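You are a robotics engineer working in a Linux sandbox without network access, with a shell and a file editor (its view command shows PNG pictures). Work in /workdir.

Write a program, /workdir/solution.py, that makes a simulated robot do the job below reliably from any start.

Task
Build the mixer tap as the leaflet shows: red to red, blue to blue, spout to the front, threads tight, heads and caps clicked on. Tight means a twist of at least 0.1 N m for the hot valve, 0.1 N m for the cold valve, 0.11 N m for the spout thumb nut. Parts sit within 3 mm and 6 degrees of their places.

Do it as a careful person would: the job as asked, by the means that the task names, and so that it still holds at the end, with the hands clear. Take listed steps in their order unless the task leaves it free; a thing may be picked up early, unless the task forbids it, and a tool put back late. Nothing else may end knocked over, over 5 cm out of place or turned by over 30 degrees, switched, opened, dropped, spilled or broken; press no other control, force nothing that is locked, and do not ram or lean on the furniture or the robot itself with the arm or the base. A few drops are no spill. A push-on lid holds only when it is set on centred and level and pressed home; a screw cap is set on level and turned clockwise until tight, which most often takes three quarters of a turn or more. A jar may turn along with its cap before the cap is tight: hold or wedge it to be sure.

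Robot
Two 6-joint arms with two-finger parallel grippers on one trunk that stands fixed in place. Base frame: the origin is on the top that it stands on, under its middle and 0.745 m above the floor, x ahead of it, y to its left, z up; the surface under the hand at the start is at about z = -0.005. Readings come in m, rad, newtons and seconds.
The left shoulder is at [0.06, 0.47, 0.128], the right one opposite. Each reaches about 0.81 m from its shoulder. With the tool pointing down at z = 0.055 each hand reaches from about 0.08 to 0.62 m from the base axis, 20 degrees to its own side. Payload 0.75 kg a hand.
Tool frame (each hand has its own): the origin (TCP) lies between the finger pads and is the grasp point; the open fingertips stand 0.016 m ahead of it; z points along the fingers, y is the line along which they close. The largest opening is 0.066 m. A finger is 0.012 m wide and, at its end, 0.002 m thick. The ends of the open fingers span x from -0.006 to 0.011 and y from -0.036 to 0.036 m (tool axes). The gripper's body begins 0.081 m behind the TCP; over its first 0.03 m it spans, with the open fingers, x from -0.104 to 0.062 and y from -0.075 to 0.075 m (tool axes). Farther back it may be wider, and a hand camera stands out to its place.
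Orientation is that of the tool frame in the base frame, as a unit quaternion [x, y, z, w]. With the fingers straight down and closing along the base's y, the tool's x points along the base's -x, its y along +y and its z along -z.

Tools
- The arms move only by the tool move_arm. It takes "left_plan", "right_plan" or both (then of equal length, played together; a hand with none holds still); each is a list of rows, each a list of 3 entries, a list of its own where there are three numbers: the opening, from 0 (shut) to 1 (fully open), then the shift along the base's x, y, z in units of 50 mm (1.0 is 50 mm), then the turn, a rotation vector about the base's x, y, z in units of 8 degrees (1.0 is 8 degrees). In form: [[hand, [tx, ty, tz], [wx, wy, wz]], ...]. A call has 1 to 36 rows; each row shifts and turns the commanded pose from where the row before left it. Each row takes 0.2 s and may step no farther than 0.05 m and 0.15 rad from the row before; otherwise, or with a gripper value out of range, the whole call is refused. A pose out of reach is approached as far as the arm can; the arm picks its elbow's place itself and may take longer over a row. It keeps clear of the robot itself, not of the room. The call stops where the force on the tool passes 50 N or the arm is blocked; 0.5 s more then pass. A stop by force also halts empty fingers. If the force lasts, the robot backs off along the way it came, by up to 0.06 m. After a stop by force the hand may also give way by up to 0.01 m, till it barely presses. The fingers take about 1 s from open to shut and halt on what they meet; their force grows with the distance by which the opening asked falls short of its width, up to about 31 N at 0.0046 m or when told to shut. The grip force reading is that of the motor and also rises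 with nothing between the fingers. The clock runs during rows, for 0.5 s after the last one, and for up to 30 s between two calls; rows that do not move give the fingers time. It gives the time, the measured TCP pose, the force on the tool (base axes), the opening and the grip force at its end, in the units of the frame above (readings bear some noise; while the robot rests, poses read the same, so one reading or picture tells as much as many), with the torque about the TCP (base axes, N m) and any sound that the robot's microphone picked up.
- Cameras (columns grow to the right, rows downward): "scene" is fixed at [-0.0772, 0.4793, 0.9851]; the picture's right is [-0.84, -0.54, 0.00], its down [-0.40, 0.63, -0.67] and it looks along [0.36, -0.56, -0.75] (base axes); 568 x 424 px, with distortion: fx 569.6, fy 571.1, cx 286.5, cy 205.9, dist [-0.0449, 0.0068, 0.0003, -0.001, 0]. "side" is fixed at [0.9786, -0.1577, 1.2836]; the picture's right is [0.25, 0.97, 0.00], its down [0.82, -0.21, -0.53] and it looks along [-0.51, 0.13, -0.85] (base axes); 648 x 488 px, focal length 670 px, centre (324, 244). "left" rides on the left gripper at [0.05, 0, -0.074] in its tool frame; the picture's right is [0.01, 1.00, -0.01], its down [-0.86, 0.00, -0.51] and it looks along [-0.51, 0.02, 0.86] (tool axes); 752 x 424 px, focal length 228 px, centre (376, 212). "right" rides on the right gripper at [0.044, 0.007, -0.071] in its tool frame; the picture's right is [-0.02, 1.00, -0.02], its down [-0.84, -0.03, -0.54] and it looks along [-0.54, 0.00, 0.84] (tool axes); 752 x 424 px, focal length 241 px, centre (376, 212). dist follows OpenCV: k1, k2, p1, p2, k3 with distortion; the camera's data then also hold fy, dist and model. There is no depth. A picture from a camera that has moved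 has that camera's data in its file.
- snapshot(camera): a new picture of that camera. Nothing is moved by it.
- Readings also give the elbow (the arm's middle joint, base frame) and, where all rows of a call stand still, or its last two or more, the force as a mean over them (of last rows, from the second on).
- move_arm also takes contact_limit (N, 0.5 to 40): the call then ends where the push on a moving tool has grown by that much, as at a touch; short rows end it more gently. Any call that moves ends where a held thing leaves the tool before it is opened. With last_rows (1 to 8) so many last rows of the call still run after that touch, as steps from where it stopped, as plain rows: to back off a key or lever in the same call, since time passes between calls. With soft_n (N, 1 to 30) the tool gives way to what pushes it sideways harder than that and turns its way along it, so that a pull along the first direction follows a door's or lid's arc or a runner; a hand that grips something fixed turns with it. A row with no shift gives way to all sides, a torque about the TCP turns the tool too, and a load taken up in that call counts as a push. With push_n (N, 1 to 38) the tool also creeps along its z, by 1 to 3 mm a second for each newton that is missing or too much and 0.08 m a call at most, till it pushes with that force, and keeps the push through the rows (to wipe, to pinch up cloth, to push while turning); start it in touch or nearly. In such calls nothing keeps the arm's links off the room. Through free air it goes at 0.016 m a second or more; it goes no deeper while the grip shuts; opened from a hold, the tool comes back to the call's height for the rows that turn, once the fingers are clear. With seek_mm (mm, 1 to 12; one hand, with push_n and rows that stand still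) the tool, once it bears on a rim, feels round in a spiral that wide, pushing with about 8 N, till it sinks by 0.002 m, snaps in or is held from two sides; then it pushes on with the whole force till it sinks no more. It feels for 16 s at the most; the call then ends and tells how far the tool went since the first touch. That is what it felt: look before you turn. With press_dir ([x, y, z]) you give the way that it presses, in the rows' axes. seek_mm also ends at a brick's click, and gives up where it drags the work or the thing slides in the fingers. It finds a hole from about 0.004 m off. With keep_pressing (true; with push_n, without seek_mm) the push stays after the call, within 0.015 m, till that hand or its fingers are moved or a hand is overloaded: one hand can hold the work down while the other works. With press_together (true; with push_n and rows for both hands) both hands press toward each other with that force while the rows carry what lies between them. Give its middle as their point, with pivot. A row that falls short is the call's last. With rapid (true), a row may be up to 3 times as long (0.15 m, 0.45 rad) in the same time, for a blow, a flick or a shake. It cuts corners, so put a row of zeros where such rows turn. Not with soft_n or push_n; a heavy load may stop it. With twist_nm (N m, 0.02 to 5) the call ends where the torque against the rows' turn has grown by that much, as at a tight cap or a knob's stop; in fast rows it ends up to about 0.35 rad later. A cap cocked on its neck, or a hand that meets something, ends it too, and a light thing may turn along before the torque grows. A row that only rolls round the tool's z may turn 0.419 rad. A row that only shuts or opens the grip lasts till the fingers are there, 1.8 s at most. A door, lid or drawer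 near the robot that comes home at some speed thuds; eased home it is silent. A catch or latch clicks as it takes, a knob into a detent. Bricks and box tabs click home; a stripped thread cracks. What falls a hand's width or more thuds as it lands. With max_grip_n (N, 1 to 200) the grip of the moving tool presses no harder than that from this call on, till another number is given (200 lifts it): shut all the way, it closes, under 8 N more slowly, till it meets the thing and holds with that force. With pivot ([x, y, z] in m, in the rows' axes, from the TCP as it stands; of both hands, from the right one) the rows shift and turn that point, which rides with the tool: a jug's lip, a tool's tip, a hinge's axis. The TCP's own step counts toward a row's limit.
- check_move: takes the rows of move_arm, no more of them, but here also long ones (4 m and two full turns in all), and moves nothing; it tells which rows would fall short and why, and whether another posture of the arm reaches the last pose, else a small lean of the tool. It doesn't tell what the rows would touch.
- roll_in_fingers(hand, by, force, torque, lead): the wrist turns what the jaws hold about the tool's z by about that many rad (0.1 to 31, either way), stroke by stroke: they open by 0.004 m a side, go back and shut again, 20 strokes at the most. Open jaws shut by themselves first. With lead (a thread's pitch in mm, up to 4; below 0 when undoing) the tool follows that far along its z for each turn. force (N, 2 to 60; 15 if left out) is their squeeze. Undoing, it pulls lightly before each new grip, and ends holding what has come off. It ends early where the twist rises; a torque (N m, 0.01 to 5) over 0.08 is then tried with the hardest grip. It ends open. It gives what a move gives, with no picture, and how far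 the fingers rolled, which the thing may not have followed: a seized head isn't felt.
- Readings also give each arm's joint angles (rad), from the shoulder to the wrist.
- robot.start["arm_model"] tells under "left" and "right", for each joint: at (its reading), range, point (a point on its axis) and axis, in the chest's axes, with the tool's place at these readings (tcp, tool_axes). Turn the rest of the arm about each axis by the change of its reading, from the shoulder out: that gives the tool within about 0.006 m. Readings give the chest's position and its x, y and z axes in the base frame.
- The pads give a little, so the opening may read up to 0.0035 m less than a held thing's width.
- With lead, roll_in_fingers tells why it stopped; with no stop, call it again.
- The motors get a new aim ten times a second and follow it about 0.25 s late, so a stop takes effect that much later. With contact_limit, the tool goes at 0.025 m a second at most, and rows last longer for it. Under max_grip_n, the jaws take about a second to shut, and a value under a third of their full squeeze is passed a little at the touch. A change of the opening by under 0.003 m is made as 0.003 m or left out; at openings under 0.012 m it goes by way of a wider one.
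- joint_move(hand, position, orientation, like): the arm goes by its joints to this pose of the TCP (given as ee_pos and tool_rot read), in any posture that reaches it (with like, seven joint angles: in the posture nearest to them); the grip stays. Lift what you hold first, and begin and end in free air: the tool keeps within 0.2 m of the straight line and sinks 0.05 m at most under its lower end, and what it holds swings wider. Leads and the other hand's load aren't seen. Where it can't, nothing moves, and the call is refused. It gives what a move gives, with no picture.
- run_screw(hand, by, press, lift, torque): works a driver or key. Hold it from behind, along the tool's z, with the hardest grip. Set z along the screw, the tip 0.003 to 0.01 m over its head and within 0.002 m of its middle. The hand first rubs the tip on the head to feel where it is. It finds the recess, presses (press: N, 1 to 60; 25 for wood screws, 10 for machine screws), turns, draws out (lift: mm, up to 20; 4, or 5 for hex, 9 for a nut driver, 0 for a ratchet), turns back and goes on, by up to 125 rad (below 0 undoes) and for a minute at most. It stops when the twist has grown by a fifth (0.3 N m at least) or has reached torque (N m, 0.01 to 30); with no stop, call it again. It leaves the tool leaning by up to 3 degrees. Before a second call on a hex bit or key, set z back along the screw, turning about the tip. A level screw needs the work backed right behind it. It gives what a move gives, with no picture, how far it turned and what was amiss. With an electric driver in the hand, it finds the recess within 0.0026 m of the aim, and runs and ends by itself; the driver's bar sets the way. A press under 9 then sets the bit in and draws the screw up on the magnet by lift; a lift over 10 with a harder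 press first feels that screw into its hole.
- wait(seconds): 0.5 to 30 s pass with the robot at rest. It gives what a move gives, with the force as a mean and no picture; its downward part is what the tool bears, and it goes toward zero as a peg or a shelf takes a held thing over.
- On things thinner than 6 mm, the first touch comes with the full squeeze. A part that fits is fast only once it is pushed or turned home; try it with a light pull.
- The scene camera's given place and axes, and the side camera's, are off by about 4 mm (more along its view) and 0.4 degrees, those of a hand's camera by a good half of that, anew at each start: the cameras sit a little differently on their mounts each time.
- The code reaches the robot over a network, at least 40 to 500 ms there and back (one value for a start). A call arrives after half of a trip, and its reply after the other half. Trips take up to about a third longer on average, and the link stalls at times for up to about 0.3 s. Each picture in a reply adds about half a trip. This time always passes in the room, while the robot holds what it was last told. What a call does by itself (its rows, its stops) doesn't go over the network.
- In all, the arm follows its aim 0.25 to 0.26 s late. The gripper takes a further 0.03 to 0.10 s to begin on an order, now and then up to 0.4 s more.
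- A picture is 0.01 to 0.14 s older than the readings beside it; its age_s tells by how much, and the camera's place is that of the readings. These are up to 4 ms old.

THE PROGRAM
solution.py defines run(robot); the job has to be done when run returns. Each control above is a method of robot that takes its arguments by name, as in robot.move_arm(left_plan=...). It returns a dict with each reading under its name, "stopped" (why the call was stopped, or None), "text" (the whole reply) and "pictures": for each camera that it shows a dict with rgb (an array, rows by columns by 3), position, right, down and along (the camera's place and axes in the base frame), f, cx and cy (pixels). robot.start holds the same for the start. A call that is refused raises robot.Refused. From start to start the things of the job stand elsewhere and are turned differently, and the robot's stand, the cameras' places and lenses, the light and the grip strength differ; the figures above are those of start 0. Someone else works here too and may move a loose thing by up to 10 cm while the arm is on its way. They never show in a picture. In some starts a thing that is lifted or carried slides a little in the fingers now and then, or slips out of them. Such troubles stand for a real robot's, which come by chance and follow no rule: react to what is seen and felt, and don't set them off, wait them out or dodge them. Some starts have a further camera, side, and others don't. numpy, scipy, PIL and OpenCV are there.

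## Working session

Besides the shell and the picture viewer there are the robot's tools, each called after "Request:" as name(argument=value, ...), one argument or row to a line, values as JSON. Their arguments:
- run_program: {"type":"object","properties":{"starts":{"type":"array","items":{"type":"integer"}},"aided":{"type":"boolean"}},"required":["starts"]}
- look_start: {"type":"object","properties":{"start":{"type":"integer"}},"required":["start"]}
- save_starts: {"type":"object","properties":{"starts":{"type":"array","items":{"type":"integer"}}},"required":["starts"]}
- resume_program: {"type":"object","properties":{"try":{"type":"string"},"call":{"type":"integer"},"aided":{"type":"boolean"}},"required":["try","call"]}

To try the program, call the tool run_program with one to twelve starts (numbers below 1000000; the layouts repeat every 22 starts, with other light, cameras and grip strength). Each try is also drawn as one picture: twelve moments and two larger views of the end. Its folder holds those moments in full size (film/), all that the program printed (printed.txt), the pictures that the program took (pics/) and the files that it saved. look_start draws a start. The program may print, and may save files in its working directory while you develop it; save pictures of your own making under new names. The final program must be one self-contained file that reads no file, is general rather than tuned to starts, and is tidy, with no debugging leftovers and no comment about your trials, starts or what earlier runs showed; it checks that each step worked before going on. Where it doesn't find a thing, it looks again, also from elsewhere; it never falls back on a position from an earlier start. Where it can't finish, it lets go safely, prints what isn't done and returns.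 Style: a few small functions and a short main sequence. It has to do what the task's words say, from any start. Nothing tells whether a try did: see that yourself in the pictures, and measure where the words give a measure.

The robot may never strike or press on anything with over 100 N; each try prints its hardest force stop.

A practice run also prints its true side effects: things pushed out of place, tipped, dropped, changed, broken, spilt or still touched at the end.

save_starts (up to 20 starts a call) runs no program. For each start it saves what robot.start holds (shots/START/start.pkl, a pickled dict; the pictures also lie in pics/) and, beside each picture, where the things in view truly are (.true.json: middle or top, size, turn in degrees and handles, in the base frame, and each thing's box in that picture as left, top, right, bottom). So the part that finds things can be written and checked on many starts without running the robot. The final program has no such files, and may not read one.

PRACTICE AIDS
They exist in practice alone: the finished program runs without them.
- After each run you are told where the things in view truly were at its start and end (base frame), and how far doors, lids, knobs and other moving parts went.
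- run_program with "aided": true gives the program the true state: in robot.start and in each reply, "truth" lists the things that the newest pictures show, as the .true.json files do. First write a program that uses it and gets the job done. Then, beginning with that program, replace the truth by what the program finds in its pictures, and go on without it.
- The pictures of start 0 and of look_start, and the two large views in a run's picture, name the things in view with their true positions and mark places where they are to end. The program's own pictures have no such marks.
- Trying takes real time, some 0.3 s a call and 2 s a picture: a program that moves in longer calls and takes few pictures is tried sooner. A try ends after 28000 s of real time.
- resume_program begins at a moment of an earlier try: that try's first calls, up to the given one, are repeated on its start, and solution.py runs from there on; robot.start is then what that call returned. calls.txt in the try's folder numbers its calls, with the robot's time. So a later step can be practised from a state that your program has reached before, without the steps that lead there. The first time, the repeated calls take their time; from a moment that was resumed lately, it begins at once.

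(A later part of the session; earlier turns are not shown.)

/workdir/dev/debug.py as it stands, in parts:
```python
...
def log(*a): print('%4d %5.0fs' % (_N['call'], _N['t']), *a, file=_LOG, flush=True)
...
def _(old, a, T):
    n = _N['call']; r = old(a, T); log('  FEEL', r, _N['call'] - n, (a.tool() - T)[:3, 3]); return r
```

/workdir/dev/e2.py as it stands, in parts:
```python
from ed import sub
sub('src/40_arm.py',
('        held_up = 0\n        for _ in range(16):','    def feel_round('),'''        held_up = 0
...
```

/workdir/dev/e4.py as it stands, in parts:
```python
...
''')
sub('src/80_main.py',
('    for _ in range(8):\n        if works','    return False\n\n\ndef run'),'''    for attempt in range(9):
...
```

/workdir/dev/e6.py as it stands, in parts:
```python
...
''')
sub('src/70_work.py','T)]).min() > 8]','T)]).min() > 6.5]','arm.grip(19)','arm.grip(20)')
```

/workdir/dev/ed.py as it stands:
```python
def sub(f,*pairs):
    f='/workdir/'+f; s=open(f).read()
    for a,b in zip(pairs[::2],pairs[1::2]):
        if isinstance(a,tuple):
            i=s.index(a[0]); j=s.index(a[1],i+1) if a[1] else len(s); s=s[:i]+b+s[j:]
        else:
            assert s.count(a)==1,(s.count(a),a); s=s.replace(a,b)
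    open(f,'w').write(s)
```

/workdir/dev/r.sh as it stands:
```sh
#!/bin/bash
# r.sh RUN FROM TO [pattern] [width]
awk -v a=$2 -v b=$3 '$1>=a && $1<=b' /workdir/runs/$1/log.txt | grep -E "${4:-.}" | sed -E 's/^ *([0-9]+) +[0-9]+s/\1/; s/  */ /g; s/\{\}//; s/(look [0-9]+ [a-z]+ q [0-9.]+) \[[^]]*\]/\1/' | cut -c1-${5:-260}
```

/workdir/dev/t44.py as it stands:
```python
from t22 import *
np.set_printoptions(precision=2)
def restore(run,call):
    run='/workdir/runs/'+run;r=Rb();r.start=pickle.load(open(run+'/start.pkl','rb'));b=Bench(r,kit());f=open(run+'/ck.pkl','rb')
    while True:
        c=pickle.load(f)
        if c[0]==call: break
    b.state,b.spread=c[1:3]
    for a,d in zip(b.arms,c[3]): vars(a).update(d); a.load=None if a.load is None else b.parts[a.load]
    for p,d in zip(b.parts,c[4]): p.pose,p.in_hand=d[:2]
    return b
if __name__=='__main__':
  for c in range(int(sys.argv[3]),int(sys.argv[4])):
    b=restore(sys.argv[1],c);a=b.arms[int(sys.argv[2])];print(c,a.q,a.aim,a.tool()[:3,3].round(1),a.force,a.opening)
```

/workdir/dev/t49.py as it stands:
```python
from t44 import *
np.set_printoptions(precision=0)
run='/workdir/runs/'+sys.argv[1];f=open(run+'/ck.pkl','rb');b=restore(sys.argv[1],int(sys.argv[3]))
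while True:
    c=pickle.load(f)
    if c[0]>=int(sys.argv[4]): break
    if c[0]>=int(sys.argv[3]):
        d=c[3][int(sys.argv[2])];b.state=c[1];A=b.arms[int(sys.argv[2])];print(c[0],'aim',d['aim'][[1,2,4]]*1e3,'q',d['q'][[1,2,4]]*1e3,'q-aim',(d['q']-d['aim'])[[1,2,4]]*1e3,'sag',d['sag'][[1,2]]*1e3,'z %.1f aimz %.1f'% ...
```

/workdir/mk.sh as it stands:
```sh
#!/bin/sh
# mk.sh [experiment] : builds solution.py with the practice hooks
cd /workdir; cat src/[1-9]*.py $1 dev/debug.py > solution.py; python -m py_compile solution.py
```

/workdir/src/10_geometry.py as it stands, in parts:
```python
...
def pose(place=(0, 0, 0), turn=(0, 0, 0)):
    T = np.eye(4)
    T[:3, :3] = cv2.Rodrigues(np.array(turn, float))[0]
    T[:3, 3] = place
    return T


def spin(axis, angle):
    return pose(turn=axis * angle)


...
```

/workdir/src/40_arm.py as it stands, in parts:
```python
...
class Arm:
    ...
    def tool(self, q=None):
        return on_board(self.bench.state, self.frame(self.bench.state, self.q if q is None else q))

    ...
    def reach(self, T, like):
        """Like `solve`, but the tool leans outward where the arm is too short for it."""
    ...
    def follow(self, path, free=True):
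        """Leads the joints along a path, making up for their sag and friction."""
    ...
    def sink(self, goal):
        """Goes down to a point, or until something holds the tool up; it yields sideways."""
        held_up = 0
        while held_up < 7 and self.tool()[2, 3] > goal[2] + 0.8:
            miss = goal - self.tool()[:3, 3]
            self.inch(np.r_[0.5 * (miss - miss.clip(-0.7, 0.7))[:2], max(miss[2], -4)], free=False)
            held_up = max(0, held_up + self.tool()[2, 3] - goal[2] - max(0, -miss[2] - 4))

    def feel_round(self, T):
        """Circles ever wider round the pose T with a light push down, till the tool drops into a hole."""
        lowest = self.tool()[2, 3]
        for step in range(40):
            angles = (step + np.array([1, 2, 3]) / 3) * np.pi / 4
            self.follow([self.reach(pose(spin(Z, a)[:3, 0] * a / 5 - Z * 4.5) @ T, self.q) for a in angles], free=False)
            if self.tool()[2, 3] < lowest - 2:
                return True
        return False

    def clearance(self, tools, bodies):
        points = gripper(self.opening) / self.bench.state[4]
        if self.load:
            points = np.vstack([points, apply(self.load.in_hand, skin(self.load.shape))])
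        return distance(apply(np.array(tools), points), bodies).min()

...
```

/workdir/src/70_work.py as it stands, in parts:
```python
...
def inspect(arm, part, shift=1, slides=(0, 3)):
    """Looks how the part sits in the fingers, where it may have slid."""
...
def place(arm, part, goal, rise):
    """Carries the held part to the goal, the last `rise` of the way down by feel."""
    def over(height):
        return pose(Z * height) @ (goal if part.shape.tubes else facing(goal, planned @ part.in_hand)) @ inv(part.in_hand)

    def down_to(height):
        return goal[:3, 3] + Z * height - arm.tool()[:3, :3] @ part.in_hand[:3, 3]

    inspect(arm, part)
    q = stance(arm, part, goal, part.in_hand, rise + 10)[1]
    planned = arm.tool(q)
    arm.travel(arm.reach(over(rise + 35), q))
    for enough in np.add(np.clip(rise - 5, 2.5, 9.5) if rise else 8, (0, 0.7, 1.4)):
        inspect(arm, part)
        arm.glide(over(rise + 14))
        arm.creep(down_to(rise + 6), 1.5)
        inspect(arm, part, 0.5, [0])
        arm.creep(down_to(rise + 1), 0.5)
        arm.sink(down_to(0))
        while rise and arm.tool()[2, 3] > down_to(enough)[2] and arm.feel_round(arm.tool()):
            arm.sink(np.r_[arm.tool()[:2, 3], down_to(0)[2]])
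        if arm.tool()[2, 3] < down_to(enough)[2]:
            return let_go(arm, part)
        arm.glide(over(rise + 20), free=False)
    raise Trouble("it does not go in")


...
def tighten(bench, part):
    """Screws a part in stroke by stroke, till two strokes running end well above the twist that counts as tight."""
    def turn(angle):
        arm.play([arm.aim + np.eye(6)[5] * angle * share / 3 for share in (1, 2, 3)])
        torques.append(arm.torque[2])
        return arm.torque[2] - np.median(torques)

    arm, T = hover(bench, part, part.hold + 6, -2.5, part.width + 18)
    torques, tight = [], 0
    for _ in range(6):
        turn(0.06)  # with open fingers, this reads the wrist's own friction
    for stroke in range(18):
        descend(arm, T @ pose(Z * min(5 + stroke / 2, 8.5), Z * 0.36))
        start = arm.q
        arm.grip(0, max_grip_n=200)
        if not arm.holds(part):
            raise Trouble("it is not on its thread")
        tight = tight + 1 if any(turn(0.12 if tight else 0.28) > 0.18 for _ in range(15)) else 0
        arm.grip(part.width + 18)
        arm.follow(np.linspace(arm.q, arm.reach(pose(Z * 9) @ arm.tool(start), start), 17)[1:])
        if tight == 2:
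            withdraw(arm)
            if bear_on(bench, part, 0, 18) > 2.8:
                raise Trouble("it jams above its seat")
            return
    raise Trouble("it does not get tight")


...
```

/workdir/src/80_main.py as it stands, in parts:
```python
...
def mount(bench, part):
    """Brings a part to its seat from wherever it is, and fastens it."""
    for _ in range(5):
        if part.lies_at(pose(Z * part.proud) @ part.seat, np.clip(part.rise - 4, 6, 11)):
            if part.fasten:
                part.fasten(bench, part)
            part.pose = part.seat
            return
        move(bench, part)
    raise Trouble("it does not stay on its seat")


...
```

Request:
run_program(
  starts=[22,28,29,31,32,37],
  aided=true,
)

```text
start 22: the program ran to its end; ended at 2370 s after 1467 calls; force stops 0; side effects: none; picture: runs/047_start22/film.png
truly, at the start (base frame, m): valve seal middle [0.202, 0.02, 0.017], turned 78.0 degrees; valve shroud middle [0.384, -0.225, 0.018], turned 87.0 degrees; valve seal middle [0.224, -0.183, 0.017], turned 91.0 degrees; valve shroud middle [0.298, -0.272, 0.018], turned 48.0 degrees; spout bearing middle [0.292, -0.342, 0.018], turned -91.0 degrees; swivel spout middle [0.417, -0.065, 0.038], turned 6.0 degrees; hot valve middle [0.463, 0.143, 0.017], turned 42.0 degrees; hot tap head middle [0.372, 0.099, 0.024], turned -82.0 degrees; hot index cap middle [0.216, -0.134, 0.015], turned 103.0 degrees; cold valve middle [0.451, -0.405, 0.008], turned -81.0 degrees; cold tap head middle [0.262, 0.097, 0.024], turned 21.0 degrees; cold index cap middle [0.208, -0.036, 0.015], turned 125.0 degrees; spout thumb nut middle [0.436, -0.337, 0.016], turned 59.0 degrees; mixer body middle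 [0.315, -0.071, 0.084], turned -84.0 degrees; mixer tap board middle [0.315, -0.071, 0.018], turned -84.0 degrees; mixer tap leaflet middle [0.587, -0.045, 0.128], turned -85.0 degrees
truly, at the end (base frame, m): valve seal middle [0.304, 0.022, 0.105], turned 65.0 degrees; valve shroud middle [0.304, 0.022, 0.12], turned -109.0 degrees; valve seal middle [0.323, -0.161, 0.105], turned 148.0 degrees; valve shroud middle [0.322, -0.162, 0.12], turned 64.0 degrees; spout bearing middle [0.314, -0.07, 0.101], turned -61.0 degrees; swivel spout middle [0.242, -0.079, 0.135], turned -83.0 degrees; hot valve middle [0.304, 0.022, 0.123], turned -119.0 degrees; hot tap head middle [0.304, 0.022, 0.148], turned -144.0 degrees; hot index cap middle [0.304, 0.022, 0.167], turned -90.0 degrees; cold valve middle [0.322, -0.162, 0.123], turned -16.0 degrees; cold tap head middle [0.322, -0.162, 0.148], turned -85.0 degrees; cold index cap middle [0.322, -0.162, 0.167], turned 110.0 degrees; spout thumb nut middle [0.313, -0.07, 0.154], turned 98.0 degrees
The tap is built.

start 28: the program ran to its end; ended at 1849 s after 1389 calls; force stops 0; side effects: none; picture: runs/047_start28/film.png
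truly, at the start (base frame, m): valve seal middle [0.132, 0.025, 0.022], turned 100.0 degrees; valve shroud middle [0.326, 0.173, 0.023], turned -179.0 degrees; valve seal middle [0.152, -0.18, 0.022], turned -74.0 degrees; valve shroud middle [0.346, -0.216, 0.023], turned 29.0 degrees; spout bearing middle [0.22, -0.339, 0.023], turned 108.0 degrees; swivel spout middle [0.346, -0.062, 0.043], turned 6.0 degrees; hot valve middle [0.036, 0.138, 0.013], turned -175.0 degrees; hot tap head middle [0.311, 0.095, 0.028], turned 168.0 degrees; hot index cap middle [0.145, -0.11, 0.02], turned -62.0 degrees; cold valve middle [0.265, -0.426, 0.013], turned -91.0 degrees; cold tap head middle [0.225, -0.236, 0.028], turned -3.0 degrees; cold index cap middle [0.133, -0.035, 0.02], turned 138.0 degrees; spout thumb nut middle [0.381, -0.311, 0.021], turned 49.0 degrees; mixer body middle [0.244, -0.067, 0.089], turned -84.0 degrees; mixer tap board middle [0.244, -0.067, 0.023], turned -84.0 degrees; mixer tap leaflet middle [0.516, -0.036, 0.132], turned -84.0 degrees
truly, at the end (base frame, m): valve seal middle [0.233, 0.026, 0.11], turned 13.0 degrees; valve shroud middle [0.232, 0.026, 0.125], turned 166.0 degrees; valve seal middle [0.252, -0.157, 0.11], turned -37.0 degrees; valve shroud middle [0.251, -0.157, 0.125], turned 44.0 degrees; spout bearing middle [0.243, -0.065, 0.106], turned 140.0 degrees; swivel spout middle [0.171, -0.072, 0.139], turned -85.0 degrees; hot valve middle [0.233, 0.026, 0.128], turned 107.0 degrees; hot tap head middle [0.233, 0.026, 0.153], turned 93.0 degrees; hot index cap middle [0.233, 0.026, 0.172], turned 149.0 degrees; cold valve middle [0.252, -0.157, 0.128], turned -32.0 degrees; cold tap head middle [0.252, -0.157, 0.153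], turned 102.0 degrees; cold index cap middle [0.252, -0.157, 0.172], turned 124.0 degrees; spout thumb nut middle [0.242, -0.065, 0.158], turned 69.0 degrees
The tap is built.

start 29: the program ran to its end; ended at 2173 s after 1430 calls; force stops 0; side effects: none; picture: runs/047_start29/film.png
truly, at the start (base frame, m): valve seal middle [0.154, 0.077, 0.02], turned 84.0 degrees; valve shroud middle [0.201, 0.145, 0.021], turned -114.0 degrees; valve seal middle [0.172, -0.127, 0.02], turned 112.0 degrees; valve shroud middle [0.271, -0.23, 0.021], turned 82.0 degrees; spout bearing middle [0.238, -0.288, 0.021], turned -83.0 degrees; swivel spout middle [0.368, -0.013, 0.041], turned 5.0 degrees; hot valve middle [0.215, 0.224, 0.025], turned 74.0 degrees; hot tap head middle [0.35, -0.195, 0.026], turned 125.0 degrees; hot index cap middle [0.175, -0.03, 0.017], turned -138.0 degrees; cold valve middle [0.303, -0.312, 0.025], turned -69.0 degrees; cold tap head middle [0.363, 0.137, 0.026], turned -89.0 degrees; cold index cap middle [0.161, 0.007, 0.017], turned -51.0 degrees; spout thumb nut middle [0.159, -0.263, 0.019], turned 17.0 degrees; mixer body middle [0.266, -0.017, 0.087], turned -85.0 degrees; mixer tap board middle [0.266, -0.017, 0.021], turned -85.0 degrees; mixer tap leaflet middle [0.521, -0.022, 0.13], turned -86.0 degrees
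truly, at the end (base frame, m): valve seal middle [0.256, 0.072, 0.108], turned -154.0 degrees; valve shroud middle [0.255, 0.073, 0.123], turned 7.0 degrees; valve seal middle [0.271, -0.111, 0.108], turned 150.0 degrees; valve shroud middle [0.271, -0.111, 0.123], turned 98.0 degrees; spout bearing middle [0.264, -0.02, 0.103], turned -67.0 degrees; swivel spout middle [0.192, -0.025, 0.138], turned -85.0 degrees; hot valve middle [0.256, 0.072, 0.126], turned -71.0 degrees; hot tap head middle [0.256, 0.072, 0.151], turned 6.0 degrees; hot index cap middle [0.256, 0.072, 0.17], turned -63.0 degrees; cold valve middle [0.271, -0.111, 0.126], turned 46.0 degrees; cold tap head middle [0.271, -0.111, 0.151], turned 77.0 degrees; cold index cap middle [0.271, -0.111, 0.17], turned -82.0 degrees; spout thumb nut middle [0.263, -0.019, 0.156], turned 49.0 degrees
The tap is built.

start 31: the program ran to its end; ended at 2113 s after 1336 calls; force stops 0; side effects: none; picture: runs/047_start31/film.png
truly, at the start (base frame, m): valve seal middle [0.24, 0.044, 0.018], turned 86.0 degrees; valve shroud middle [0.34, 0.131, 0.019], turned 130.0 degrees; valve seal middle [0.238, -0.145, 0.018], turned 95.0 degrees; valve shroud middle [0.311, -0.224, 0.019], turned -101.0 degrees; spout bearing middle [0.285, -0.299, 0.019], turned 109.0 degrees; swivel spout middle [0.428, -0.057, 0.038], turned -1.0 degrees; hot valve middle [0.193, 0.121, 0.013], turned -122.0 degrees; hot tap head middle [0.422, -0.233, 0.024], turned -19.0 degrees; hot index cap middle [0.231, -0.027, 0.016], turned 151.0 degrees; cold valve middle [0.342, -0.286, 0.021], turned 125.0 degrees; cold tap head middle [0.424, 0.085, 0.024], turned 21.0 degrees; cold index cap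 middle [0.237, -0.061, 0.016], turned 115.0 degrees; spout thumb nut middle [0.255, -0.373, 0.006], turned -142.0 degrees; mixer body middle [0.334, -0.051, 0.08], turned -90.0 degrees
truly, at the end (base frame, m): valve seal middle [0.326, 0.041, 0.1], turned -31.0 degrees; valve shroud middle [0.326, 0.042, 0.113], turned 129.0 degrees; valve seal middle [0.323, -0.129, 0.1], turned 0.0 degrees; valve shroud middle [0.323, -0.129, 0.113], turned -11.0 degrees; spout bearing middle [0.325, -0.044, 0.096], turned 124.0 degrees; swivel spout middle [0.258, -0.044, 0.127], turned -90.0 degrees; hot valve middle [0.326, 0.041, 0.116], turned -81.0 degrees; hot tap head middle [0.326, 0.041, 0.139], turned -154.0 degrees; hot index cap middle [0.326, 0.041, 0.157], turned 151.0 degrees; cold valve middle [0.323, -0.129, 0.116], turned -126.0 degrees; cold tap head middle [0.323, -0.129, 0.139], turned 79.0 degrees; cold index cap middle [0.323, -0.129, 0.157], turned 69.0 degrees; spout thumb nut middle [0.324, -0.044, 0.144], turned -126.0 degrees
The tap is built.

start 32: the program ran to its end; ended at 1925 s after 1463 calls; force stops 0; side effects: none; picture: runs/047_start32/film.png
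truly, at the start (base frame, m): valve seal middle [0.186, 0.03, 0.015], turned 100.0 degrees; valve shroud middle [0.304, 0.155, 0.016], turned 100.0 degrees; valve seal middle [0.196, -0.175, 0.015], turned -94.0 degrees; valve shroud middle [0.316, -0.219, 0.016], turned 127.0 degrees; spout bearing middle [0.255, -0.338, 0.016], turned -95.0 degrees; swivel spout middle [0.396, -0.068, 0.036], turned 3.0 degrees; hot valve middle [0.212, 0.169, 0.018], turned 26.0 degrees; hot tap head middle [0.361, 0.122, 0.021], turned -29.0 degrees; hot index cap middle [0.188, -0.053, 0.013], turned 104.0 degrees; cold valve middle [0.074, -0.212, 0.006], turned -64.0 degrees; cold tap head middle [0.387, -0.261, 0.021], turned -77.0 degrees; cold index cap middle [0.194, -0.112, 0.013], turned -157.0 degrees; spout thumb nut middle [0.334, -0.37, 0.014], turned 2.0 degrees; mixer body middle [0.293, -0.067, 0.082], turned -87.0 degrees; mixer tap board middle [0.293, -0.067, 0.016], turned -87.0 degrees
truly, at the end (base frame, m): valve seal middle [0.289, 0.023, 0.103], turned -162.0 degrees; valve shroud middle [0.288, 0.023, 0.118], turned 99.0 degrees; valve seal middle [0.296, -0.161, 0.103], turned -61.0 degrees; valve shroud middle [0.295, -0.162, 0.118], turned -113.0 degrees; spout bearing middle [0.293, -0.07, 0.099], turned -65.0 degrees; swivel spout middle [0.221, -0.074, 0.133], turned -87.0 degrees; hot valve middle [0.289, 0.023, 0.121], turned -26.0 degrees; hot tap head middle [0.289, 0.023, 0.146], turned -44.0 degrees; hot index cap middle [0.289, 0.023, 0.165], turned 136.0 degrees; cold valve middle [0.296, -0.162, 0.121], turned 123.0 degrees; cold tap head middle [0.296, -0.162, 0.146], turned -63.0 degrees; cold index cap middle [0.296, -0.162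, 0.165], turned -172.0 degrees; spout thumb nut middle [0.292, -0.07, 0.152], turned 29.0 degrees
The tap is built.

start 37: the program ran to its end; ended at 2254 s after 1473 calls; force stops 0; side effects: none; picture: runs/047_start37/film.png
truly, at the start (base frame, m): valve seal middle [0.115, 0.074, 0.016], turned -121.0 degrees; valve shroud middle [0.288, 0.117, 0.017], turned 80.0 degrees; valve seal middle [0.096, -0.116, 0.016], turned -108.0 degrees; valve shroud middle [0.209, -0.254, 0.017], turned -168.0 degrees; spout bearing middle [0.128, -0.274, 0.016], turned 68.0 degrees; swivel spout middle [0.296, -0.045, 0.036], turned -6.0 degrees; hot valve middle [0.22, 0.236, 0.018], turned 95.0 degrees; hot tap head middle [0.282, -0.212, 0.022], turned 37.0 degrees; hot index cap middle [0.11, 0.02, 0.014], turned 179.0 degrees; cold valve middle [0.032, -0.194, 0.007], turned 158.0 degrees; cold tap head middle [0.255, 0.168, 0.022], turned -98.0 degrees; cold index cap middle [0.13, -0.019, 0.014], turned -127.0 degrees; spout thumb nut middle [0.259, -0.322, 0.015], turned -144.0 degrees; mixer tap leaflet middle [0.446, -0.099, 0.128], turned -96.0 degrees; mixer body middle [0.201, -0.03, 0.078], turned -96.0 degrees; mixer tap board middle [0.201, -0.03, 0.017], turned -96.0 degrees
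truly, at the end (base frame, m): valve seal middle [0.209, 0.06, 0.098], turned -139.0 degrees; valve shroud middle [0.209, 0.059, 0.112], turned 36.0 degrees; valve seal middle [0.191, -0.11, 0.098], turned 172.0 degrees; valve shroud middle [0.192, -0.111, 0.112], turned -153.0 degrees; spout bearing middle [0.201, -0.026, 0.094], turned 68.0 degrees; swivel spout middle [0.133, -0.021, 0.125], turned -93.0 degrees; hot valve middle [0.209, 0.06, 0.114], turned -19.0 degrees; hot tap head middle [0.209, 0.06, 0.138], turned -53.0 degrees; hot index cap middle [0.209, 0.06, 0.155], turned 59.0 degrees; cold valve middle [0.191, -0.111, 0.114], turned -62.0 degrees; cold tap head middle [0.191, -0.111, 0.138], turned -8.0 degrees; cold index cap middle [0.191, -0.111, 0.155], turned 173.0 degrees; spout thumb nut middle [0.2, -0.025, 0.143], turned -2.0 degrees
The tap is built.
```

```bash
cd /workdir/runs && grep -l crack 04*/log.txt; for r in 047*; do echo "== $r $(grep END $r/log.txt | cut -c12-)"; grep -E "PRESS" $r/log.txt | awk '{printf "%s %s(%s) ", substr($5,1,3),$6,$8}'; echo; grep -E "FEEL|SAY|   ! |FOUND" $r/log.txt | grep -v "heard: snap'\]" | cut -c1-170; grep -c REFUSED $r/log.txt; grep ROLL $r/log.txt | awk '{printf "%d:%s ", NF-3, $NF}'; echo; grep PLAN $r/log.txt | sed -E 's/.*PLAN (hot |cold |thumb )?([a-z]+) .*cost ([0-9.]+) .*/\2 \3/' | tr '\n' ' '; echo; done
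```

```text
== 047_start22  END real 3656 s, cpu 129 s
sea 0.5(25) sea 0.1(23) val 1.4(18) val 1.3(18) hea 0.7(23) hea -0.1(24) cap 5.6(46) cap 0.3(24) cap -0.1(21) nut -0.0(19) 
 515   843s   FEEL True 4 [-0.5 -0.2 -2.1]
 861  1406s   FEEL False 40 [ 1.4 -1.5  0.2]
1467  2370s SAY The tap is built.
0
6:11 15:10 15:14 15:13 15:10 15:13 2:57 1:116 6:8 15:11 15:10 15:11 15:13 15:19 1:111 2:102 6:10 15:12 15:9 15:8 15:12 15:10 15:11 15:10 7:51 1:77 
seal 3.9 seal 3.7 valve 4.2 valve 3.4 shroud 1.7 shroud 1.2 head 1.3 head 2.1 cap 2.7 cap 1.6 bearing 1.1 spout 2.3 nut 1.3 
== 047_start28  END real 2888 s, cpu 128 s
sea -0.3(24) sea -0.4(26) val 1.5(20) val 0.8(22) hea 1.9(10) hea 0.8(12) cap 0.4(16) cap -0.9(18) nut 0.0(19) 
1389  1849s SAY The tap is built.
0
6:12 15:12 15:12 15:15 15:11 15:12 5:75 1:54 6:13 15:7 15:8 15:12 15:12 6:73 1:42 6:8 15:11 15:9 15:10 15:13 15:10 15:13 15:13 15:14 15:11 2:34 1:53 
seal 3.6 seal 3.9 valve 3.8 valve 3.4 shroud 0.9 shroud 1.1 head 0.9 head 1.4 cap 2.3 cap 1.7 bearing 1.2 spout 1.8 nut 1.4 
== 047_start29  END real 3346 s, cpu 131 s
sea -0.0(25) sea -0.1(23) val 1.6(20) val 1.8(18) hea 0.7(25) hea 1.1(25) cap 0.4(30) cap 0.1(32) nut -0.1(21) 
 878  1337s   FEEL True 2 [-0.4 -0.4 -4.4]
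1430  2173s SAY The tap is built.
0
6:7 15:10 15:11 15:11 15:9 15:19 1:57 2:43 6:8 15:14 15:13 15:11 15:7 15:17 1:43 2:33 6:9 15:10 15:15 15:14 15:10 15:9 15:8 15:10 15:10 13:35 1:48 
seal 3.6 seal 3.3 valve 3.3 valve 3.3 shroud 1.4 shroud 0.8 head 1.8 head 2.4 cap 1.5 cap 1.2 bearing 0.7 spout 1.3 nut 0.7 
== 047_start31  END real 3105 s, cpu 123 s
sea 0.7(22) sea 0.9(25) val 2.3(20) val 1.5(18) hea 2.2(7) hea 0.6(10) cap 0.5(27) cap -0.3(29) nut 0.7(18) 
1335  2112s SAY The tap is built.
1
6:6 15:12 15:6 15:10 15:16 6:63 4:39 6:6 15:11 15:10 15:14 15:13 8:69 1:85 6:10 15:9 15:8 15:7 15:11 15:10 15:6 15:7 9:51 1:56 
seal 5.1 seal 4.6 valve 3.8 valve 5.6 shroud 1.2 shroud 1.3 head 1.9 head 2.9 cap 1.4 cap 1.3 bearing 0.9 spout 2.3 nut 1.3 
== 047_start32  END real 3006 s, cpu 122 s
sea 0.6(22) sea 0.4(24) val 1.6(20) val 1.6(19) hea 1.4(9) hea 0.6(11) cap -0.1(17) cap -0.1(13) nut 0.1(19) 
 293   386s   FEEL True 3 [-0.3  0.2 -3.2]
1113  1452s   FEEL True 29 [-2.4 -2.8 -3. ]
1463  1925s SAY The tap is built.
0
6:11 15:14 15:9 15:10 15:13 15:25 2:96 1:52 6:15 15:15 15:11 15:12 15:12 15:94 1:87 6:17 15:10 15:14 15:14 15:15 15:11 15:9 15:13 15:12 15:19 2:81 1:75 
seal 3.4 seal 3.9 valve 5.2 valve 3.7 shroud 0.8 shroud 1.6 head 0.7 head 1.0 cap 1.2 cap 1.6 bearing 1.2 spout 2.2 nut 1.2 
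== 047_start37  END real 3431 s, cpu 122 s
sea 0.1(25) sea -0.6(24) val 1.5(19) val 1.5(21) hea 0.4(26) hea 0.6(40) cap -0.3(28) cap 0.1(23) nut 0.6(19) 
 979  1507s   FEEL True 26 [-0.5  3.1 -2.1]
1473  2254s SAY The tap is built.
0
6:6 15:10 15:12 15:12 15:8 15:11 9:61 2:43 6:10 15:16 15:11 15:13 15:11 15:11 7:33 2:41 6:9 15:12 15:9 15:11 15:11 15:11 15:7 15:15 15:9 8:46 1:62 
seal 3.5 seal 4.2 valve 4.3 valve 6.6 shroud 1.0 shroud 0.8 head 1.5 head 2.0 cap 2.5 cap 1.7 bearing 0.8 spout 1.0 nut 0.9 
```

```bash
cd /workdir/dev && ./r.sh 047_start32 1045 1125 "PLAN|inspect|sink|look|FEEL" 200 | sed -E 's/inspect .* -> /inspect /' | tail -11; echo; ./r.sh 047_start37 920 990 "PLAN|inspect|sink|look|FEEL|TRUE" 200 | sed -E 's/inspect .* -> /inspect /' | tail -15; echo;  ./r.sh 047_start22 790 885 "PLAN|inspect|sink|look|FEEL|TRUE" 200 | sed -E 's/inspect .* -> /inspect /' | tail -19
```

```text
1045 look 124 right q 0.65 tool [101.5 52.8 72. ]
1047 look 125 right q 0.59 tool [102. 64.3 39.7]
1062 look 126 right q 0.54 tool [100.3 64.9 55.2]
1062 inspect [5.9 0.5 -15.1 lean 19.9 to -178] q 0.61 0.52 open 35.6 at [100.6 65.0 39.0 lean 1.3 to -70]
1069 look 127 right q 0.72 tool [ 2.3 1.8 186.9]
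1069 inspect [5.8 0.3 -14.8 lean 19.9 to -178] q 0.63 0.62 open 35.6 at [2.0 1.7 171.0 lean 0.5 to -98]
1076 look 128 right q 0.67 tool [ -0.4 0. 156. ]
1076 inspect [5.9 0.3 -14.7 lean 19.9 to -178] q 0.67 0.64 open 35.6 at [-0.9 -0.2 140.1 lean 0.2 to -123]
1084 sink 0.2 0.4 40.6 | 1.2 2.4 40.3 | 2.5 3.3 40.3
1113 FEEL True 29 [-2.4 -2.8 -3. ]
1124 sink 0.0 0.0 37.3 | 0.2 0.2 33.2 | 0.2 -0.0 28.7 | 0.4 -0.2 26.2 | 0.5 -0.3 24.0 | 0.8 -0.0 18.1 | 0.5 -0.1 13.9 | 0.6 -0.0 9.7 | 0.8 -0.2 6.5 | 0.7 -0.0 1.2 | 0.7 -0.0 1.1 | 0.7 -0.2 -0.0

924 look 103 left q 0.75 tool [-99.7 45.5 60.2]
926 look 104 left q 0.78 tool [-99.6 42.8 30.5]
934 look 105 left q 0.86 tool [-100.8 45.7 50.2]
934 inspect [-2.4 -0.1 -7.2 lean 0.2 to 99] q 0.81 0.85 open 19.5 at [-102.0 43.7 42.9 lean 0.5 to -83]
939 look 106 left q 0.77 tool [ -1.5 86.2 197.9]
939 inspect [-2.3 -0.1 -7.6 lean 0.2 to 98] q 0.71 0.75 open 19.5 at [-2.7 88.2 190.3 lean 0.2 to 33]
946 look 107 left q 0.81 tool [ 1.8 88.2 166.4]
946 inspect [-2.4 -0.1 -7.6 lean 0.2 to 97] q 0.81 0.57 open 19.5 at [0.5 90.1 158.8 lean 0.5 to 135]
953 sink 0.1 0.4 5.0 | -0.5 -2.7 4.7 | -0.3 -3.1 4.1
979 FEEL True 26 [-0.5 3.1 -2.1]
980 sink 0.0 0.0 2.0 | 0.1 0.2 0.7
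984 look 108 left q 0.80 tool [ 1.1 87.4 197.1]
984 TRUE hot cap [ 0.1 89.6 158. ] foot 150.7 tilt 1 yaw 155
987 look 109 left q 0.81 tool [ -1.6 89.4 195.1]
989 look 110 left q 0.83 tool [ 0.4 89.9 174.1]

791 PLAN hot head [73.5 158.6 -0.6 lean 0.0 to 15] cost 1.3 left hand [-2.5 0.0 -7.0 lean 0.0 to 180] q [-0.9 0.5 1.5 -0. 1.1 -1. ] to [0.0 90.0 127.0 lean 0.0 to 0] 1.4s
797 look 87 left q 0.92 tool [ 71.6 160.5 58.5]
799 look 88 left q 0.94 tool [ 76.8 159. 28.7]
807 look 89 left q 0.68 tool [ 74.9 161.3 45. ]
807 inspect [-1.9 -0.1 -6.5 lean 0.2 to 120] q 0.55 0.53 open 48.3 at [73.0 161.3 38.5 lean 0.8 to -83]
811 look 90 left q 0.60 tool [ 2.2 88.2 188.1]
811 inspect [-1.9 -0.2 -6.6 lean 0.3 to 127] q 0.49 0.51 open 48.3 at [1.1 89.6 181.4 lean 0.4 to 134]
815 look 91 left q 0.63 tool [ 1.1 88.5 156.4]
815 inspect [-1.8 -0.2 -6.6 lean 0.3 to 130] q 0.63 0.50 open 48.3 at [0.1 90.0 149.8 lean 0.1 to 43]
821 sink -0.1 0.1 18.4 | -0.0 -0.4 14.7 | 0.0 -0.3 13.4 | -0.0 -0.2 10.3 | 0.0 -0.2 9.7
861 FEEL False 40 [ 1.4 -1.5 0.2]
863 look 92 left q 0.59 tool [ -1.4 89.9 174.6]
863 inspect [-1.7 -0.3 -6.7 lean 0.5 to 136] q 0.52 0.53 open 48.3 at [-2.4 91.3 167.9 lean 0.1 to -173]
870 look 93 left q 0.61 tool [ 1.2 88.4 156. ]
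870 inspect [-1.7 -0.2 -6.7 lean 0.5 to 137] q 0.61 0.54 open 48.3 at [0.2 89.8 149.3 lean 0.1 to -134]
877 sink 0.2 0.2 18.3 | 0.5 0.2 14.7 | 0.3 0.1 10.2 | 0.4 0.3 9.3 | 0.5 0.5 8.6 | 0.5 0.4 8.2
881 look 94 left q 0.70 tool [ -0.2 91.5 183.5]
881 TRUE hot head [ -0.3 90.5 153.5] foot 137.3 tilt 0 yaw -58
884 look 95 left q 0.75 tool [ -1.1 90.4 191.8]
```

```bash
cd /workdir/dev && N=$(grep -E "PRESS hot cap" ../runs/047_start22/log.txt | head -1 | awk '{print $1}'); ./r.sh 047_start22 $((N-45)) $((N+30)) "sink|creep|FEEL|TRUE|PRESS|sight|!" 200 | tail -12; python t49.py 047_start22 0 $((N-19)) $N | cut -c1-160
```

```text
977 creep 0.2 -0.7 3.1 | 0.9 0.2 0.4
981 creep 1.3 0.4 5.8 | 0.6 -0.5 2.9 | 0.3 -0.8 0.4 | -0.1 -0.3 0.5
983 sink -0.1 -0.3 5.5 | 0.1 -0.2 1.1 | -0.0 -0.5 0.1
987 sight [-0.0 89.5 150.1 lean 0.4 to 110] -> [0.2 90.5 154.7 lean 0.9 to 86] q 0.76 hot cap
987 TRUE hot cap [ -0.2 91.5 159.3] foot 152.0 tilt 40 yaw -12
998 creep 0.3 -0.9 3.1 | 0.3 -1.0 3.2 | 0.3 -0.0 2.9 | 0.6 0.3 2.7
1015 PRESS hot cap 5.6 F 46 
1026 creep 0.7 -0.2 3.6 | 0.7 -0.1 2.4 | 0.4 0.5 2.0 | 0.2 0.3 1.9 | 0.2 0.3 1.9 | 0.1 0.3 1.8
1037 ! move_arm ['heard: snap']
1038 PRESS hot cap 0.3 F 24 snap
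1043 sight [-100.2 44.9 -0.9 lean 0.0 to 76] -> [-100.5 43.9 0.8 lean 0.0 to 0] q 0.88 cold cap
1045 sight [-100.5 43.9 0.8 lean 0.0 to 0] -> [-100.6 43.7 0.7 lean 0.0 to 0] q 0.85 cold cap
996 aim [ 540.  860. 1709.] q [ 566.  850. 1715.] q-aim [26. -9.  6.] sag [17. -2.] z 170.8 aimz 180.8 [  6. -12.   9.]
997 aim [ 534.  880. 1695.] q [ 550.  878. 1693.] q-aim [16. -1. -2.] sag [7. 6.] z 170.5 aimz 177.9 [  7. -12.   8.]
998 aim [ 531.  894. 1683.] q [ 547.  883. 1689.] q-aim [ 16. -11.   6.] sag [ 7. -4.] z 170.3 aimz 175.0 [  6. -10.  12.]
999 aim [ 529.  908. 1671.] q [ 539.  897. 1677.] q-aim [ 10. -11.   5.] sag [ 7. -4.] z 170.3 aimz 172.1 [ 6. -9. 11.]
1000 aim [ 527.  921. 1660.] q [ 533.  910. 1666.] q-aim [  5. -12.   6.] sag [ 7. -4.] z 170.0 aimz 169.2 [ 3. -8. 14.]
1001 aim [ 526.  934. 1649.] q [ 525.  922. 1654.] q-aim [ -0. -12.   5.] sag [ 7. -4.] z 170.0 aimz 166.2 [ 4. -7. 16.]
1002 aim [ 524.  947. 1638.] q [ 519.  933. 1643.] q-aim [ -5. -14.   6.] sag [ 7. -4.] z 170.0 aimz 163.3 [ 4. -6. 17.]
1003 aim [ 523.  959. 1627.] q [ 512.  945. 1632.] q-aim [-11. -14.   5.] sag [ 7. -4.] z 170.0 aimz 160.4 [ 3. -6. 19.]
1004 aim [ 522.  971. 1616.] q [ 506.  955. 1621.] q-aim [-16. -16.   5.] sag [ 7. -4.] z 170.0 aimz 157.4 [ 2. -4. 20.]
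1005 aim [ 521.  983. 1605.] q [ 502.  962. 1613.] q-aim [-19. -20.   8.] sag [ 7. -4.] z 170.0 aimz 154.5 [ 2. -4. 23.]
1006 aim [ 520.  994. 1595.] q [ 499.  968. 1607.] q-aim [-21. -26.  12.] sag [ 7. -4.] z 169.8 aimz 151.5 [ 2. -6. 24.]
1007 aim [ 519. 1005. 1584.] q [ 493.  978. 1596.] q-aim [-26. -28.  12.] sag [ 7. -4.] z 169.8 aimz 148.6 [ 3. -5. 28.]
1008 aim [ 518. 1016. 1574.] q [ 486.  990. 1583.] q-aim [-33. -27.  10.] sag [ 7. -4.] z 169.9 aimz 145.7 [ 2. -4. 30.]
1009 aim [ 518. 1027. 1564.] q [ 481.  997. 1575.] q-aim [-37. -30.  11.] sag [ 7. -4.] z 169.9 aimz 142.7 [ 2. -5. 32.]
1010 aim [ 518. 1038. 1553.] q [ 479. 1001. 1572.] q-aim [-38. -37.  19.] sag [ 7. -4.] z 169.9 aimz 139.8 [ 2. -5. 35.]
1011 aim [ 518. 1048. 1543.] q [ 474. 1010. 1561.] q-aim [-44. -38.  18.] sag [ 7. -4.] z 169.9 aimz 136.9 [ 2. -5. 39.]
1012 aim [ 518. 1058. 1533.] q [ 468. 1020. 1550.] q-aim [-50. -38.  16.] sag [ 7. -4.] z 169.9 aimz 133.9 [ 3. -5. 41.]
1013 aim [ 518. 1068. 1523.] q [ 464. 1027. 1543.] q-aim [-54. -41.  19.] sag [ 7. -4.] z 169.9 aimz 131.0 [ 3. -5. 43.]
1014 aim [ 518. 1077. 1513.] q [ 461. 1032. 1536.] q-aim [-57. -46.  22.] sag [ 7. -4.] z 169.9 aimz 128.1 [ 3. -5. 46.]
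```

```bash
cd /workdir/dev && cat > e7.py <<'E'
from ed import sub
sub('src/40_arm.py',
('    def feel_round(','    def clearance('),'''    def feel_round(self, goal):
        """Circles ever wider over a point with a light push down, till the tool drops into a hole."""
        T = self.tool()
        T[:2, 3] = goal[:2]
        for step in range(40):
            angles = (step + np.array([1, 2, 3]) / 3) * np.pi / 4
            self.follow([self.reach(pose(spin(Z, a)[:3, 0] * a / 5 - Z * 4.5) @ T, self.q) for a in angles], free=False)
            if self.tool()[2, 3] < T[2, 3] - 2:
                return True
        return False

    def insert(self, goal, enough):
        """Works the tool down to a point by feel, and tells whether it got near enough."""
        self.sink(goal)
        while self.tool()[2, 3] > goal[2] + enough and self.feel_round(goal):
            goal = np.r_[self.tool()[:2, 3], goal[2]]
            self.sink(goal)
        return self.tool()[2, 3] < goal[2] + enough

''')
sub('src/70_work.py',
('    for enough in np.add(','        inspect(arm, part)\n        arm.glide'),'    for enough in np.add(np.clip(rise - 5, 2.5, 10.5) if rise else 9, (0, 0.7, 1.4)):\n',
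('        arm.sink(down_to(0))','            return let_go'),'        if arm.insert(down_to(0), enough):\n',
'turn(0.12 if tight else 0.28)','turn(0.08 if tight else 0.28)',
'18) > 2.8:','18) > 3.5:')
sub('src/80_main.py','np.clip(part.rise - 4, 6, 11)','np.clip(part.rise - 4, 6, 12.5)')
sub('dev/debug.py',"(a.tool() - T)[:3, 3]); return r","a.tool()[:3, 3] - T); return r")
E
python e7.py; cd ..; ./mk.sh; cat > dev/sum.sh <<'E'
#!/bin/bash
cd /workdir/runs; for r in $1*; do echo "== $r $(grep END $r/log.txt | cut -c12-) refused $(grep -c REFUSED $r/log.txt)"; grep -E "PRESS" $r/log.txt | awk '{printf "%s %s(%s) ", substr($5,1,3),$6,$8}'; echo; grep -E "FEEL|SAY|   ! |FOUND|CRASH" $r/log.txt | grep -vE "heard: snap'\]|tap is built" | cut -c1-150 | head -${2:-14}; grep ROLL $r/log.txt | awk '$NF>24{printf "%d:%s ", NF-3, $NF}'; grep PLAN $r/log.txt | sed -E 's/.*PLAN (hot |cold |thumb )?([a-z]{2}).*cost ([0-9.]+) .*/\2 \3/' | tr '\n' ' '; echo; done
E
chmod +x dev/sum.sh
```

```text
(no output)
```

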